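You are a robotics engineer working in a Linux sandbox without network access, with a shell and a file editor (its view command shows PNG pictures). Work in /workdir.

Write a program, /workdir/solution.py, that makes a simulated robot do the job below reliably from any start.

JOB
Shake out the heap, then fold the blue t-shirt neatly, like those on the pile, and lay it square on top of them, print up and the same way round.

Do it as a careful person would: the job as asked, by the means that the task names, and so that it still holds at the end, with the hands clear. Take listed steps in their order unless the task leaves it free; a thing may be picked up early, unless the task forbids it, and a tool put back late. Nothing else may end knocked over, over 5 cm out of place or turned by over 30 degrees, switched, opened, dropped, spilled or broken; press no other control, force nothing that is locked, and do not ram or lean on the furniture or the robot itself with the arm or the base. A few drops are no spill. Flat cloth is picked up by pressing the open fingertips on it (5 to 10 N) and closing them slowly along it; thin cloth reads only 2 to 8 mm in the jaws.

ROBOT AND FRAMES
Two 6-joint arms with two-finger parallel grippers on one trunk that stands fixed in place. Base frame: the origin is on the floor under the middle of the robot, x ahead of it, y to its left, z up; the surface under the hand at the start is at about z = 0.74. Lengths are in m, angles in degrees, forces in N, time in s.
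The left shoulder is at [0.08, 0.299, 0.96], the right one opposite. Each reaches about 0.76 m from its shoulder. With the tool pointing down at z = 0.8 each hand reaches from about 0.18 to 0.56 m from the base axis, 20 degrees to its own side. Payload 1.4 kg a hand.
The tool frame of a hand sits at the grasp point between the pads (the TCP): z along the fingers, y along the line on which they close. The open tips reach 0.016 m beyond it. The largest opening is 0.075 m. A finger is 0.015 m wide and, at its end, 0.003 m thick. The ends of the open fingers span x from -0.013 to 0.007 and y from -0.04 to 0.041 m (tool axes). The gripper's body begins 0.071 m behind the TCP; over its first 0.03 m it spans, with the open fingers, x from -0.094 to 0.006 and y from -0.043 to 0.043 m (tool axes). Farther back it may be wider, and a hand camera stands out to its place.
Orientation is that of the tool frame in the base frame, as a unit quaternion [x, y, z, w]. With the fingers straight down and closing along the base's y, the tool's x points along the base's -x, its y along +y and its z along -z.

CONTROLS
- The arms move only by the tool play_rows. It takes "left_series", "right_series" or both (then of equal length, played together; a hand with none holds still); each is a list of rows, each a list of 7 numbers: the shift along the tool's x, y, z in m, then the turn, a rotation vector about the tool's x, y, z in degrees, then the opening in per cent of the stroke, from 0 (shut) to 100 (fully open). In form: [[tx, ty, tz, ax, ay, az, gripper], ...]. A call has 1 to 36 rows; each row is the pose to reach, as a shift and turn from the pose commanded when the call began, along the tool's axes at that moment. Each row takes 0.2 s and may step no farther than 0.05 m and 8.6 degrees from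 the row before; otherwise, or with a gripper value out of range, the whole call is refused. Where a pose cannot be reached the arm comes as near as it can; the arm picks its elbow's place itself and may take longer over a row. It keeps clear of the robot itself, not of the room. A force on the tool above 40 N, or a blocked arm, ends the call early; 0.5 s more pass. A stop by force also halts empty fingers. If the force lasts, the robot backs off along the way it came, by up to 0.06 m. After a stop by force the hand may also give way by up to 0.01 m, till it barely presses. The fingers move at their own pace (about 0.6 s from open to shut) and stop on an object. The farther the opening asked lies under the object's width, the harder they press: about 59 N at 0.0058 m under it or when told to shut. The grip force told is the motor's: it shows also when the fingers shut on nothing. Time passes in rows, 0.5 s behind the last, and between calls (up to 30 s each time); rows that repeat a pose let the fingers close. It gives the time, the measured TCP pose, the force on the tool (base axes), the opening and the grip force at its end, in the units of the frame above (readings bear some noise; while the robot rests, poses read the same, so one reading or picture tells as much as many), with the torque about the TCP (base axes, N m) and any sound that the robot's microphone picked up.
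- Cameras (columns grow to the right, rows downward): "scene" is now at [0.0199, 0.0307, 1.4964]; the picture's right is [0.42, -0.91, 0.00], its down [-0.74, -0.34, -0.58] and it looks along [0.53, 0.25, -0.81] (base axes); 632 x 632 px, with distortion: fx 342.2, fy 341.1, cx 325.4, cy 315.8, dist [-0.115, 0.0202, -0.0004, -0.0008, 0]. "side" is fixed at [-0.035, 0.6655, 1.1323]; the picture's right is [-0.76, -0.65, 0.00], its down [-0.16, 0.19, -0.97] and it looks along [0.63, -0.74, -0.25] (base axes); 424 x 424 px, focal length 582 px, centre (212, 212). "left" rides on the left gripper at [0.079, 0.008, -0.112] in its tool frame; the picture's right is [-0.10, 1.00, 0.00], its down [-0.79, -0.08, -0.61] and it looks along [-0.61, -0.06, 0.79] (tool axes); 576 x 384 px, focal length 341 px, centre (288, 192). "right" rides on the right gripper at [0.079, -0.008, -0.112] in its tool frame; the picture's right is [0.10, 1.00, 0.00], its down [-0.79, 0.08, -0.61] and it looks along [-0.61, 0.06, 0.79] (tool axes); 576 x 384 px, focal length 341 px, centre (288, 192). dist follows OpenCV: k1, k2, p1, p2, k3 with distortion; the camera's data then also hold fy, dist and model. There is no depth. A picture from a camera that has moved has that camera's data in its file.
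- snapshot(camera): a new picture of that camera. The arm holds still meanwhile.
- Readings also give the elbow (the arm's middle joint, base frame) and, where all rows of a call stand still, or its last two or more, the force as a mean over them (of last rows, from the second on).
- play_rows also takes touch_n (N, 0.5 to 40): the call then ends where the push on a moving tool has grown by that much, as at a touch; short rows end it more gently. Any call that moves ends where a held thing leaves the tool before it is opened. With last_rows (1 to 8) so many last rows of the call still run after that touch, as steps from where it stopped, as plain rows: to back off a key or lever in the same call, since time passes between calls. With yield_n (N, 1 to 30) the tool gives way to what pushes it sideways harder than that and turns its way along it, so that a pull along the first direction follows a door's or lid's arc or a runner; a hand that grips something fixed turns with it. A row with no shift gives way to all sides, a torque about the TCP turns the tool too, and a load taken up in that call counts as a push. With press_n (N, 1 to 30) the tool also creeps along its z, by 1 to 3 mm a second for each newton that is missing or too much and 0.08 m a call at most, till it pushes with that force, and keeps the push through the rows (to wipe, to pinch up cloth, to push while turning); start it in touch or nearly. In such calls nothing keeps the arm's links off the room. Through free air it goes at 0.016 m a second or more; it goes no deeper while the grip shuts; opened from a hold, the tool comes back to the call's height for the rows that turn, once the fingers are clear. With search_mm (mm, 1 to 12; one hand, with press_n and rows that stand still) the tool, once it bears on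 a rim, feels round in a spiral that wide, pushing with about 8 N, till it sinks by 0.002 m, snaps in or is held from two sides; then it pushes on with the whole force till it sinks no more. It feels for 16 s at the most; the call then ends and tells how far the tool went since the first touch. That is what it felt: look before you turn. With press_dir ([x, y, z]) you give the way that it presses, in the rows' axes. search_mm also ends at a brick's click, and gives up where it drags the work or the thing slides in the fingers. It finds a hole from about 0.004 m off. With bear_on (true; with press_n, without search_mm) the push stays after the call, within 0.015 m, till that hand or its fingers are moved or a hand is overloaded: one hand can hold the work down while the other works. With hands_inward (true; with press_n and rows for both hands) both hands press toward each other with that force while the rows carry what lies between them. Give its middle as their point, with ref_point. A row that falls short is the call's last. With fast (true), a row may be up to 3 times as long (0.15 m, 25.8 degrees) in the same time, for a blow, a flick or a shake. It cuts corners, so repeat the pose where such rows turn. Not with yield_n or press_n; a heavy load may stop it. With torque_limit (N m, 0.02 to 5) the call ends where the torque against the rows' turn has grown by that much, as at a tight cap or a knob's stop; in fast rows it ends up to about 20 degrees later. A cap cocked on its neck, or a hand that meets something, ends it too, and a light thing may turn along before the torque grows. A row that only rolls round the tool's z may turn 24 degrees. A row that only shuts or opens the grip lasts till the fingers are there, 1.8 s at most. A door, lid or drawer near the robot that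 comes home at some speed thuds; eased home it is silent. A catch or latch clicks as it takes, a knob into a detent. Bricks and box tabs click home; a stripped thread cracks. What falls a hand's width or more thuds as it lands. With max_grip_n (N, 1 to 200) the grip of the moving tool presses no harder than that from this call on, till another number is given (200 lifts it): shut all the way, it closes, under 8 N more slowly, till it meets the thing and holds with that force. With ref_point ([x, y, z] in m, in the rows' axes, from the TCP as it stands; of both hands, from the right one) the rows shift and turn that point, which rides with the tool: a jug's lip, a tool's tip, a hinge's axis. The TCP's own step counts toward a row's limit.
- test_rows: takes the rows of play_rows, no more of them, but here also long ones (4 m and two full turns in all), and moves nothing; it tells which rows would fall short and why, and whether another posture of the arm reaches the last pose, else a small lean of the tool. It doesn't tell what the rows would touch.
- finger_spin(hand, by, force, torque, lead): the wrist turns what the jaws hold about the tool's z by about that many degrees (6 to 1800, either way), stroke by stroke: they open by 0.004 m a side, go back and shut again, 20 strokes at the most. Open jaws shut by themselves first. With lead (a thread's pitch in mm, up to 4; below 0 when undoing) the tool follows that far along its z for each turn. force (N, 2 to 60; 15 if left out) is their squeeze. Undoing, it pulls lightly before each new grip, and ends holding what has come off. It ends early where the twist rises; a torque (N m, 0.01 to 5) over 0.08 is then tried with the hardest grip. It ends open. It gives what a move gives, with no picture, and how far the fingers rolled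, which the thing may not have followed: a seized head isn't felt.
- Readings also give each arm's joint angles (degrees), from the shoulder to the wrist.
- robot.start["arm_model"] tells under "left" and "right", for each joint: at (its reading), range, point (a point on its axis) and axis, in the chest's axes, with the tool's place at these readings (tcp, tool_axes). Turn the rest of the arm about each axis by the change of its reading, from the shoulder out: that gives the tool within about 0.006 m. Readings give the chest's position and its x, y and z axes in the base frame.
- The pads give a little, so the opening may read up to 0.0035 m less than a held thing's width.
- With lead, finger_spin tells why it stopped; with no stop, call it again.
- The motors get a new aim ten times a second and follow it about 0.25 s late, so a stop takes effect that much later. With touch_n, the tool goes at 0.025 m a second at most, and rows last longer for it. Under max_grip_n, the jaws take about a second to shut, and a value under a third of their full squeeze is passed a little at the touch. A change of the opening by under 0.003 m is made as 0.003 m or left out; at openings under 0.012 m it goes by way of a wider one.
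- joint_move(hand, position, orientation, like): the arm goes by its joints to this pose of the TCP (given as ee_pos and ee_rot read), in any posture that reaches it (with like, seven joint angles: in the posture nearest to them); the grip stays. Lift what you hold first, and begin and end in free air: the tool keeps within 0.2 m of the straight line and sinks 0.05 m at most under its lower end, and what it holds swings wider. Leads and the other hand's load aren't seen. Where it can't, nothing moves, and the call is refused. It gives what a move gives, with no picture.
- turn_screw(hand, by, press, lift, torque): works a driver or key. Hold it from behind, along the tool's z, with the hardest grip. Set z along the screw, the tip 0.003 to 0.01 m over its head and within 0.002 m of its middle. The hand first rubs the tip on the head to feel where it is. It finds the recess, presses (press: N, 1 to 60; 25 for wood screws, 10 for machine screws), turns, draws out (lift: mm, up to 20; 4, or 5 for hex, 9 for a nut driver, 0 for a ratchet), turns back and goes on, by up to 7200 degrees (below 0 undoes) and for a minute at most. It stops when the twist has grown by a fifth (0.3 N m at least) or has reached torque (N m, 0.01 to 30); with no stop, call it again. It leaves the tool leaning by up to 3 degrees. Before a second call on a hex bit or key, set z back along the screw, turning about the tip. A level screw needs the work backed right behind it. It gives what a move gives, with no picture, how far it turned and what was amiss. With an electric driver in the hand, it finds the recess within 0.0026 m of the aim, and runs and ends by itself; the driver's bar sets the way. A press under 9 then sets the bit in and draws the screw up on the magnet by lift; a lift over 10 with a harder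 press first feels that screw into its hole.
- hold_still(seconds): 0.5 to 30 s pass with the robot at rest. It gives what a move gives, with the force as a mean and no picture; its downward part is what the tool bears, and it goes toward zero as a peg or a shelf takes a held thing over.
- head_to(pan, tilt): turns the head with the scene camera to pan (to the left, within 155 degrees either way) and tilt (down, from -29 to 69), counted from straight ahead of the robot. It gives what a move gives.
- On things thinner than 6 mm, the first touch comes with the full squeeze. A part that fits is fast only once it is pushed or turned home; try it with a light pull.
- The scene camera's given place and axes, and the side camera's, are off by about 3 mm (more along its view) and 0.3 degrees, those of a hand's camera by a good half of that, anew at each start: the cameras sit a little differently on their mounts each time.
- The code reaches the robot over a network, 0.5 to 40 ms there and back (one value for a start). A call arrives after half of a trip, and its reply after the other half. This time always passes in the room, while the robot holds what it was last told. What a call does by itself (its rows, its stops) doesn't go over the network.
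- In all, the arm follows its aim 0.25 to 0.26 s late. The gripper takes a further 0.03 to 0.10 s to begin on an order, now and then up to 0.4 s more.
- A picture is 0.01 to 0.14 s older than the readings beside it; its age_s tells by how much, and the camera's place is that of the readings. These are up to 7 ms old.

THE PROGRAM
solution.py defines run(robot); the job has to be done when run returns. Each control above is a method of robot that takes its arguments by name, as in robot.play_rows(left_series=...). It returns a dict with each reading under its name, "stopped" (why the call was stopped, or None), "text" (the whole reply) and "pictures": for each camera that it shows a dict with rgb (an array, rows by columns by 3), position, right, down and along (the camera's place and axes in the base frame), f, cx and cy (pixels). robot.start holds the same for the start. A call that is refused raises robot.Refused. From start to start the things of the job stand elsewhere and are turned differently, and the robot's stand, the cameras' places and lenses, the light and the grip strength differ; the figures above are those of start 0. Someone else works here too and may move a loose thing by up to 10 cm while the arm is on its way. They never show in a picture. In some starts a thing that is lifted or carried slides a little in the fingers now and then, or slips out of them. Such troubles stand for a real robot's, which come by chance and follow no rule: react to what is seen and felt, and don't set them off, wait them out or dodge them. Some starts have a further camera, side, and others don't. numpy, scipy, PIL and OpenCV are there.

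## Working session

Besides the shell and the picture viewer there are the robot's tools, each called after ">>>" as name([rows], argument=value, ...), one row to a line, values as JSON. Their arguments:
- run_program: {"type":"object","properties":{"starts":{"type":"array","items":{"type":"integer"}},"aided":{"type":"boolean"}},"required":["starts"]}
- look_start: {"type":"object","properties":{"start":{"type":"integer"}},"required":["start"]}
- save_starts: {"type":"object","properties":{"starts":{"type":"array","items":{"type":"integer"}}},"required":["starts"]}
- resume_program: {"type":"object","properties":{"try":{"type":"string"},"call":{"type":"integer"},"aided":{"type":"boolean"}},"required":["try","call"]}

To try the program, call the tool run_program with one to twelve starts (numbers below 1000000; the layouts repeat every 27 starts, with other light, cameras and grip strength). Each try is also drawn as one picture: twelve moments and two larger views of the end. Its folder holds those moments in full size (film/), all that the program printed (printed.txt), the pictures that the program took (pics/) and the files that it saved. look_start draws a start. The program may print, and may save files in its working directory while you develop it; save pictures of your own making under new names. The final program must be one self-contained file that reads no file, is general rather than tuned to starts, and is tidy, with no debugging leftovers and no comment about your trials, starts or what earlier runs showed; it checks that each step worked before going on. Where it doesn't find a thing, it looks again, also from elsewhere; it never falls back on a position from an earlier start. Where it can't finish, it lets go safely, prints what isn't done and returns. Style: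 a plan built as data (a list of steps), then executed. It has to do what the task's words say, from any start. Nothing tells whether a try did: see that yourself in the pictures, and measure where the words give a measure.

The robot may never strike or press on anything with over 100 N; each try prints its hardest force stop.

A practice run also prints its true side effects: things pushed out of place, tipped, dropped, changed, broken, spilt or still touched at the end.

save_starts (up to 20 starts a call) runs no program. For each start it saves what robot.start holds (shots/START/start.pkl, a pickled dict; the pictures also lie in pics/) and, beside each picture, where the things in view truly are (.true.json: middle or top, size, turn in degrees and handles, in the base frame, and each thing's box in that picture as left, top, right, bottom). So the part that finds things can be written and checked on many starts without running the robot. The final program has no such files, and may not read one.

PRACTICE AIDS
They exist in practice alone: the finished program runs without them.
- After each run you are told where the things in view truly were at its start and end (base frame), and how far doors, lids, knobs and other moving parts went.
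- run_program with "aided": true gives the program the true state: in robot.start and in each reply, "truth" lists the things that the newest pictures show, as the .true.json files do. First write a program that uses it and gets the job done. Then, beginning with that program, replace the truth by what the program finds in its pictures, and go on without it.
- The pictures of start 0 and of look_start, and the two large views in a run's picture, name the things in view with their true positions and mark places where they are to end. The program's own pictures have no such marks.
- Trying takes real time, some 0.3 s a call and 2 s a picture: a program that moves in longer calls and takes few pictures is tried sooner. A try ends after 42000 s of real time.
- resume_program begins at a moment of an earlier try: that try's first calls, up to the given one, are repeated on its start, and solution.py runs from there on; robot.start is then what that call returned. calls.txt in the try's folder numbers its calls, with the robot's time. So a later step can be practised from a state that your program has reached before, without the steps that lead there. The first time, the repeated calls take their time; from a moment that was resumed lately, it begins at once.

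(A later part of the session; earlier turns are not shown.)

```bash
cd /workdir; sed -n '/STEP fold it in half/,/TROUBLE/p' runs/027_start113/log.txt | grep -v "LOOK\|grips" | cut -c1-150 | head -50; echo; sed -n '/STEP fold it in half/,/hem misfit/p' runs/027_start112/log.txt | grep  "  r \|MISS\|located" | cut -c1-150; echo;  sed -n '/STEP fold it in half/,/hem misfit/p' runs/024_start0/log.txt | grep  "  r \|MISS\|located" | cut -c1-150; grep -c MISS runs/027*/log.txt | tr '\n' ' '
```

```text
STEP fold it in half t 142.9
  #77 t=145.6 real=1688 rows=10
      l [0.17  0.55  0.965] y60 t5 b0 err=[ 0 -1 -1] F=[-2 -6 -4] w=36.4
      r [ 0.17  -0.55   0.965] y-60 t5 b0 err=[ 0 -2 -1] F=[-3  5 -4] w=36.1
  strip [0.461 0.105] -73.5 [0.475 0.213] -0.23426972395165022 0.23619958114645873 {'left': array([0.481, 0.327]), 'right': array([0.335, 0.307])}
  #79 t=148.4 real=1691 rows=10 gap=0.035
      l [0.56  0.015 0.79 ] y-8 t25 b0 err=[ 0 -4 15] F=[2 0 4] w=36.4
      r [ 0.421 -0.035  0.79 ] y26 t30 b0 err=[1 0 8] F=[0 1 3] w=36.1
  located [ 2.  2. -8.] [ 1.4  3.1 -2. ] cost 26 [304]
  located [ 1. -6. -3.] [ 0.6  2.1 -1.7] cost 11 [393]
  #82 t=150.4 real=1693 rows=7 gap=0.043
      l [0.477 0.327 0.79 ] y-8 t8 b0 err=[ 2  4 11] F=[1 0 3] w=36.4
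      r [0.328 0.293 0.79 ] y48 t41 b0 err=[-5  4 10] F=[0 2 1] w=36.1
  located [ 4. -1. -9.] [ 0.1  0.5 -2.6] cost 17 [188]
  located [  4.   1. -12.] [-2.3  1.7  0.5] cost 15 [135]
  #85 t=153.2 real=1714 rows=7
      l [0.473 0.328 0.733] y-8 t8 b0 err=[ 5  3 13] F=[1 0 4] w=3.2
      r [0.324 0.292 0.721] y48 t41 b0 err=[ 7 15 34] F=[-2 -4  6] w=0.0
  MISS ['right']
  #86 t=155.8 real=1741 rows=8 gap=0.057
      r [0.333 0.279 0.718] y48 t38 b0 err=[ 7 14 35] F=[ -5 -12   5] w=0.0
  MISS ['right']
  #87 t=158.9 real=1773 rows=8 gap=0.051
      r [0.341 0.267 0.716] y48 t35 b0 err=[ 9 15 36] F=[-1 -1  7] w=0.0
  MISS ['right']
TROUBLE the fingers catch no cloth

      r [ 0.17  -0.55   0.965] y-60 t5 b0 err=[ 2 -1 -1] F=[-4  3 -3] w=35.9
      r [ 0.42  -0.052  0.79 ] y16 t36 b0 err=[ 2 -5  8] F=[ 0 -1  3] w=35.9
  located [  2.   6. -20.] [ 4.9  2.4 -2. ] cost 24 [287]
  located [4. 1. 7.] [ 1.3 -1.1 -0.5] cost 23 [227]
      r [0.376 0.275 0.79 ] y44 t41 b0 err=[ 0 -1  8] F=[ -6 -10   1] w=35.9
  located [  5.  -1. -16.] [ 2.6  2.2 -2. ] cost 22 [195]
  located [ 4. 17. -1.] [-1.3  1.4  1.5] cost 24 [174]
      r [0.372 0.258 0.714] y38 t38 b0 err=[ 7 12 33] F=[-1  1  6] w=0.0
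  MISS ['right']
      r [0.378 0.245 0.711] y38 t35 b0 err=[ 8 12 35] F=[1 1 5] w=2.3
      r [0.373 0.295 0.763] y38 t47 b0 err=[-6 -8 -3] F=[2 8 0] w=2.3

      r [ 0.17  -0.55   0.965] y-60 t5 b0 err=[ 3 -4 -1] F=[-3  2 -2] w=36.3
      r [ 0.423 -0.031  0.79 ] y30 t27 b0 err=[-6 -6  2] F=[-5 -4  1] w=36.3
  located [ 5. -1. -4.] [-0.5  1.8  0.8] cost 40 [327]
  located [  6. -15. -11.] [-2.2  4.  -3.6] cost 13 [310]
      r [0.306 0.278 0.79 ] y58 t35 b0 err=[-6  3  9] F=[0 2 0] w=36.3
  located [ 5.  1. -6.] [ 1.2  0.8 -0. ] cost 16 [188]
  located [ 10. -14. -19.] [-4.1  1.  -2.1] cost 12 [120]
      r [0.296 0.292 0.726] y64 t35 b0 err=[ 9 15 39] F=[-3 -7  6] w=3.3
      r [0.28  0.339 0.781] y70 t47 b0 err=[ 8 -7 -9] F=[ 6 12  0] w=3.3
runs/027_start108/log.txt:0 runs/027_start109/log.txt:0 runs/027_start110/log.txt:0 runs/027_start111/log.txt:1 runs/027_start112/log.txt:1 runs/027_start113/log.txt:3 runs/027_start114/log.txt:0 runs/027_start116/log.txt:0 runs/027_start121/log.txt:0 runs/027_start123/log.txt:0 runs/027_start124/log.txt:0 runs/027_start129/log.txt:0 
```

```bash
cd /workdir; cat dev/pinches.py
```

```text
exec(open('/workdir/dev/lab.py').read())
rows=[]
for run in sys.argv[1].split(','):
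  for d in rundirs(run):
    if not os.path.exists(d+'/moves.pkl'): continue
    for m in pickle.load(open(d+'/moves.pkl','rb')):
        R=m['rows']; r=m['r']
        if len(R)<2 or r['stopped']: continue
        for h in R[-1]:
            if R[-1][h][6]==0 and R[-2][h][6]>10:
                c=R[-1][h]; rot=Rotation.from_quat(r[h+'_ee_rot']); tip=r[h+'_ee_pos']+rot.apply([0,0,0.016]); e=to_local(c[:2],c[3],tip[:2])
                away=c[:2]-SHOULDER[h][:2]
                rows.append((d.split('/')[-1],m['n'],h[0],np.linalg.norm(away),wrap(c[3]-heading(away)),c[4],R[-2][h][6],np.degrees(np.arcsin(rot.apply([0,1,0])[2])),e[0]*1000,e[1]*1000,tip[2],r[h+'_wrist_force'][2],r[h+'_gripper_width']*1000))
A=np.array([r[3:] for r in rows]); H=np.array([r[2] for r in rows]); miss=A[:,-1]<0.7
print(len(rows),miss.sum())
for r in rows:
    if r[-1]<0.7: print('%s #%d %s d%.2f yaw%4.0f t%3.0f o%3.0f bank%5.1f along%4.0f lat%4.0f z%.3f F%3.0f w%.1f'%r)
for h in 'lr':
  for name,sel in (('near',(A[:,0]<0.45)&(abs(A[:,1])<60)),('mid',(A[:,0]>=0.45)&(A[:,0]<0.6)),('far',A[:,0]>=0.6),('sideways',abs(A[:,1])>=60)):
    k=sel&(H==h)
    if k.any(): print(h,name,k.sum(),'miss',miss[k].sum(),'mean',A[k][:,4:].mean(0).round(3),'sd',A[k][:,4:].std(0).round(3))
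```

```bash
cd /workdir; cat >> dev/pinches.py <<'P'
if len(sys.argv)>2:
  for r in sorted(rows,key=lambda r:r[5]):
    if r[5]>=float(sys.argv[2]): print('%s #%d %s d%.2f yaw%4.0f t%3.0f o%3.0f bank%5.1f along%4.0f lat%4.0f z%.3f F%3.0f w%.1f'%r)
P
python3 dev/pinches.py 016,017,024,027 29; S=420 C=4 python3 dev/hands.py runs/027_start113 83 84 2>&1 | tail -1;  cat dev/hands.py
```

```text
571 17
016_start2 #62 l d0.22 yaw   0 t  2 o 50 bank -2.6 along  -3 lat  -6 z0.742 F 15 w0.0
016_start3 #86 l d0.31 yaw  11 t 23 o 50 bank -2.3 along  -1 lat -13 z0.744 F 20 w0.0
016_start7 #64 l d0.31 yaw  14 t 23 o 50 bank  0.2 along -12 lat  -0 z0.738 F 18 w0.0
016_start9 #25 r d0.58 yaw   0 t 20 o 50 bank  0.7 along  23 lat   5 z0.757 F  7 w0.0
016_start9 #84 r d0.55 yaw   0 t 17 o 50 bank  1.0 along   5 lat   3 z0.751 F  9 w0.0
017_start0 #52 r d0.34 yaw  68 t  5 o 50 bank -3.1 along  -3 lat -14 z0.752 F 13 w0.0
017_start0 #53 r d0.35 yaw  67 t  5 o 70 bank -4.2 along   2 lat -21 z0.743 F 10 w0.0
017_start6 #78 r d0.63 yaw   0 t 35 o 50 bank  0.2 along  16 lat   2 z0.751 F  5 w0.0
017_start6 #79 r d0.63 yaw   0 t 35 o 70 bank  0.5 along  21 lat   2 z0.751 F  7 w0.0
017_start6 #80 r d0.63 yaw   0 t 32 o 90 bank  0.6 along  27 lat   4 z0.753 F  9 w0.0
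017_start6 #86 r d0.66 yaw   0 t 41 o 50 bank  0.5 along  23 lat   3 z0.755 F  8 w0.0
017_start7 #43 r d0.58 yaw   0 t 23 o 50 bank  0.6 along   7 lat   2 z0.747 F  6 w0.0
027_start111 #24 l d0.49 yaw   0 t  8 o 50 bank -0.9 along   5 lat  -5 z0.745 F  6 w0.0
027_start112 #72 r d0.64 yaw -22 t 38 o 50 bank  0.7 along  13 lat   5 z0.746 F  6 w0.0
027_start113 #85 r d0.65 yaw -17 t 41 o 50 bank  0.8 along  16 lat   4 z0.755 F  6 w0.0
027_start113 #86 r d0.64 yaw -16 t 38 o 65 bank  0.9 along  15 lat   4 z0.753 F  5 w0.0
027_start113 #87 r d0.63 yaw -15 t 35 o 80 bank  0.6 along  17 lat   3 z0.752 F  7 w0.0
l near 180 miss 3 mean [-0.411  3.938 -1.384  0.743  9.253  3.623] sd [1.08  4.51  4.26  0.003 3.623 1.312]
l mid 127 miss 1 mean [-0.379  6.727 -1.988  0.745  6.12   8.12 ] sd [ 0.476  4.613  2.606  0.011  2.332 12.019]
l far 11 miss 0 mean [ 0.221 15.654  1.645  0.748  5.391  2.845] sd [0.212 4.502 2.112 0.007 1.124 0.658]
l sideways 19 miss 0 mean [ 1.346 -1.123  7.021  0.741  8.537  3.405] sd [1.092 2.266 5.508 0.002 2.288 0.65 ]
r near 52 miss 0 mean [0.401 5.048 2.733 0.744 8.137 4.292] sd [0.659 2.077 3.241 0.002 2.043 1.402]
r mid 132 miss 3 mean [0.197 6.717 1.9   0.749 5.686 8.109] sd [ 0.912  5.945  4.989  0.011  2.046 11.731]
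r far 31 miss 8 mean [ 0.483 17.787  2.206  0.752  5.974  1.684] sd [0.346 3.728 2.146 0.005 1.014 1.092]
r sideways 39 miss 2 mean [-1.439 -0.346 -7.184  0.747  5.236 10.297] sd [ 0.938  2.177  4.014  0.008  2.569 13.799]
016_start10 #34 l d0.61 yaw   0 t 29 o 50 bank  0.2 along  10 lat   1 z0.740 F  4 w3.2
016_start10 #82 r d0.60 yaw   0 t 29 o 50 bank  0.2 along  16 lat   1 z0.750 F  5 w2.1
027_start111 #52 r d0.61 yaw   0 t 29 o 50 bank  0.6 along  16 lat   3 z0.750 F  7 w2.5
027_start116 #66 r d0.61 yaw   0 t 29 o 50 bank  0.6 along  16 lat   1 z0.748 F  5 w2.6
027_start124 #68 r d0.61 yaw   0 t 29 o 50 bank -0.0 along  14 lat   2 z0.744 F  4 w2.7
016_start13 #47 r d0.62 yaw   0 t 32 o 50 bank  0.6 along  18 lat   2 z0.753 F  6 w2.4
017_start1 #33 l d0.62 yaw   0 t 32 o 50 bank  0.1 along  19 lat  -2 z0.756 F  7 w2.9
017_start6 #80 r d0.63 yaw   0 t 32 o 90 bank  0.6 along  27 lat   4 z0.753 F  9 w0.0
027_start109 #34 r d0.63 yaw   0 t 32 o 50 bank  0.3 along  13 lat  -1 z0.742 F  5 w3.3
027_start110 #33 r d0.62 yaw   0 t 32 o 50 bank  0.7 along  18 lat   5 z0.755 F  6 w2.0
017_start0 #67 l d0.37 yaw  28 t 35 o 50 bank -1.8 along  14 lat  -5 z0.743 F  6 w4.4
017_start1 #99 l d0.38 yaw  24 t 35 o 50 bank -2.0 along  26 lat  -9 z0.756 F 11 w6.1
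017_start4 #106 l d0.40 yaw  24 t 35 o 50 bank -2.6 along  24 lat -12 z0.758 F 10 w2.1
017_start5 #65 l d0.37 yaw  27 t 35 o 50 bank -2.1 along  21 lat -11 z0.750 F  8 w5.3
017_start6 #78 r d0.63 yaw   0 t 35 o 50 bank  0.2 along  16 lat   2 z0.751 F  5 w0.0
017_start6 #79 r d0.63 yaw   0 t 35 o 70 bank  0.5 along  21 lat   2 z0.751 F  7 w0.0
017_start10 #34 l d0.64 yaw   0 t 35 o 50 bank  0.0 along  10 lat   1 z0.740 F  3 w2.8
024_start0 #38 r d0.64 yaw  -5 t 35 o 50 bank -0.2 along  17 lat  -2 z0.765 F  6 w3.3
027_start108 #44 r d0.63 yaw   0 t 35 o 50 bank  0.7 along  23 lat   1 z0.759 F  7 w1.9
027_start112 #73 r d0.63 yaw -21 t 35 o 65 bank  0.7 along  14 lat   4 z0.746 F  5 w2.3
027_start113 #87 r d0.63 yaw -15 t 35 o 80 bank  0.6 along  17 lat   3 z0.752 F  7 w0.0
016_start5 #34 r d0.65 yaw   0 t 38 o 50 bank  0.5 along  16 lat   0 z0.748 F  6 w2.2
016_start6 #70 r d0.65 yaw   0 t 38 o 50 bank  0.4 along  18 lat   5 z0.753 F  6 w1.7
016_start13 #26 r d0.64 yaw   0 t 38 o 50 bank  0.3 along  21 lat   2 z0.754 F  6 w3.1
017_start5 #34 r d0.64 yaw   0 t 38 o 50 bank  0.4 along  16 lat   0 z0.749 F  5 w1.9
027_start112 #72 r d0.64 yaw -22 t 38 o 50 bank  0.7 along  13 lat   5 z0.746 F  6 w0.0
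027_start113 #86 r d0.64 yaw -16 t 38 o 65 bank  0.9 along  15 lat   4 z0.753 F  5 w0.0
027_start121 #43 r d0.65 yaw   0 t 38 o 50 bank  0.7 along  19 lat   3 z0.754 F  6 w2.3
027_start123 #33 r d0.64 yaw   0 t 38 o 50 bank  0.9 along  20 lat   5 z0.755 F  6 w1.8
027_start124 #88 r d0.65 yaw   0 t 38 o 50 bank -0.8 along   8 lat  -3 z0.741 F  4 w2.4
016_start9 #93 l d0.66 yaw   0 t 41 o 50 bank  0.6 along  20 lat   1 z0.752 F  6 w3.3
016_start11 #51 r d0.66 yaw   0 t 41 o 50 bank  0.5 along  17 lat   1 z0.748 F  6 w2.0
016_start13 #56 r d0.53 yaw  60 t 41 o 50 bank  0.8 along  -3 lat   0 z0.762 F  2 w37.4
016_start13 #57 r d0.53 yaw  60 t 41 o 50 bank -0.3 along  -1 lat  -5 z0.763 F  2 w37.4
016_start13 #58 r d0.53 yaw  60 t 41 o 50 bank -0.3 along  -1 lat  -5 z0.763 F  2 w37.4
016_start13 #59 r d0.53 yaw  60 t 41 o 50 bank -0.3 along  -1 lat  -5 z0.763 F  2 w37.4
016_start13 #67 r d0.53 yaw  54 t 41 o 50 bank -0.4 along  -3 lat  -4 z0.760 F  3 w37.2
016_start13 #68 r d0.53 yaw  54 t 41 o 50 bank -0.6 along  -3 lat  -5 z0.760 F  3 w37.2
016_start13 #69 r d0.53 yaw  54 t 41 o 50 bank -0.6 along  -3 lat  -5 z0.760 F  3 w37.2
016_start13 #70 r d0.53 yaw  54 t 41 o 50 bank -0.6 along  -3 lat  -5 z0.760 F  3 w37.2
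016_start13 #78 r d0.53 yaw  54 t 41 o 50 bank -0.5 along  -3 lat  -5 z0.760 F  4 w37.4
016_start13 #79 r d0.53 yaw  54 t 41 o 50 bank -0.8 along  -2 lat  -6 z0.760 F  3 w37.4
016_start13 #80 r d0.53 yaw  54 t 41 o 50 bank -0.8 along  -2 lat  -6 z0.760 F  1 w37.4
016_start13 #81 r d0.53 yaw  54 t 41 o 50 bank -0.8 along  -2 lat  -6 z0.760 F  2 w37.4
016_start13 #89 r d0.52 yaw  60 t 41 o 50 bank -0.5 along  -3 lat  -2 z0.761 F  2 w37.4
016_start13 #90 r d0.52 yaw  60 t 41 o 50 bank -0.7 along  -3 lat  -3 z0.761 F  2 w37.4
016_start13 #91 r d0.52 yaw  60 t 41 o 50 bank -0.7 along  -3 lat  -3 z0.761 F  2 w37.4
016_start13 #92 r d0.52 yaw  60 t 41 o 50 bank -0.7 along  -3 lat  -3 z0.761 F  2 w37.4
017_start0 #34 r d0.66 yaw   0 t 41 o 50 bank  0.8 along  24 lat   1 z0.762 F  7 w2.2
017_start2 #52 r d0.66 yaw   0 t 41 o 50 bank  0.7 along  19 lat   7 z0.757 F  7 w2.1
017_start3 #61 r d0.66 yaw   0 t 41 o 50 bank  0.5 along  18 lat   0 z0.752 F  6 w0.8
017_start3 #114 l d0.36 yaw  63 t 41 o 50 bank -2.5 along   8 lat -14 z0.747 F  8 w4.9
017_start4 #85 l d0.65 yaw   0 t 41 o 50 bank  0.2 along  24 lat   1 z0.765 F  8 w2.4
017_start6 #86 r d0.66 yaw   0 t 41 o 50 bank  0.5 along  23 lat   3 z0.755 F  8 w0.0
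017_start6 #87 r d0.66 yaw   0 t 41 o 70 bank  0.5 along  23 lat   1 z0.753 F  5 w2.3
017_start6 #95 l d0.66 yaw   0 t 41 o 50 bank  0.1 along   9 lat   3 z0.743 F  6 w1.7
017_start7 #52 l d0.66 yaw   0 t 41 o 50 bank -0.0 along  14 lat   6 z0.743 F  6 w4.3
027_start108 #52 l d0.66 yaw   0 t 41 o 50 bank  0.2 along  15 lat   2 z0.745 F  5 w2.0
027_start110 #62 l d0.66 yaw  -6 t 41 o 50 bank  0.7 along  18 lat   5 z0.747 F  5 w3.1
027_start113 #85 r d0.65 yaw -17 t 41 o 50 bank  0.8 along  16 lat   4 z0.755 F  6 w0.0
027_start123 #42 r d0.66 yaw   0 t 41 o 50 bank  0.8 along  18 lat   2 z0.753 F  7 w2.3
027_start124 #88 l d0.66 yaw   0 t 41 o 50 bank  0.2 along  17 lat   0 z0.751 F  5 w2.7
FileNotFoundError: [Errno 2] No such file or directory: '/workdir/runs/runs/027_start113/looks.pkl'
"""hands.py RUNDIR n n n: raw pictures by look number"""
exec(open('/workdir/dev/fin.py').read().split("if __name__")[0])
d='/workdir/runs/'+sys.argv[1]; ims=[]; W=int(os.environ.get('S',480)); H=W*2//3
for l,p in looks(d):
    if str(l['n']) in sys.argv[2:]:
        cam=load(p); im=cam['rgb']; t=[t for t in (l['truth'] or []) if t['name']=='blue t-shirt']
        if 'scene' in p or 'side' in p: im=crop(cam,t[0]['centre'] if t else [0.45,0,0.76],0.22,W)[0][(W-H)//2:(W-H)//2+H]
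        else: im=cv2.resize(im,(W,H),interpolation=cv2.INTER_AREA)
        im=np.clip(im*1.35,0,255).astype(np.uint8); cv2.putText(im,f"#{l['n']} {l['tag']} {p.split('_')[-1]}",(3,14),0,0.5,(255,255,0),1,cv2.LINE_AA); ims.append(im)
sheet(ims,int(os.environ.get('C',3)))
```

```bash
cd /workdir; S=520 C=2 python3 dev/hands.py 027_start113 83 84; ls runs/027_start113/pics | tail; ls runs/027_start113/film; tail -5 runs/027_start113/calls.txt | cut -c1-200
```

```text
092_scene.json
092_scene.png
094_left.json
094_left.png
095_right.json
095_right.png
097_left.json
097_left.png
098_right.json
098_right.png
00_0s.png
01_10s.png
02_26s.png
03_43s.png
04_60s.png
05_72s.png
06_79s.png
07_100s.png
08_117s.png
09_136s.png
10_146s.png
11_164s.png
86 155.8 s play_rows
87 158.9 s play_rows
88 160.0 s play_rows
89 161.6 s play_rows
90 164.1 s play_rows
```

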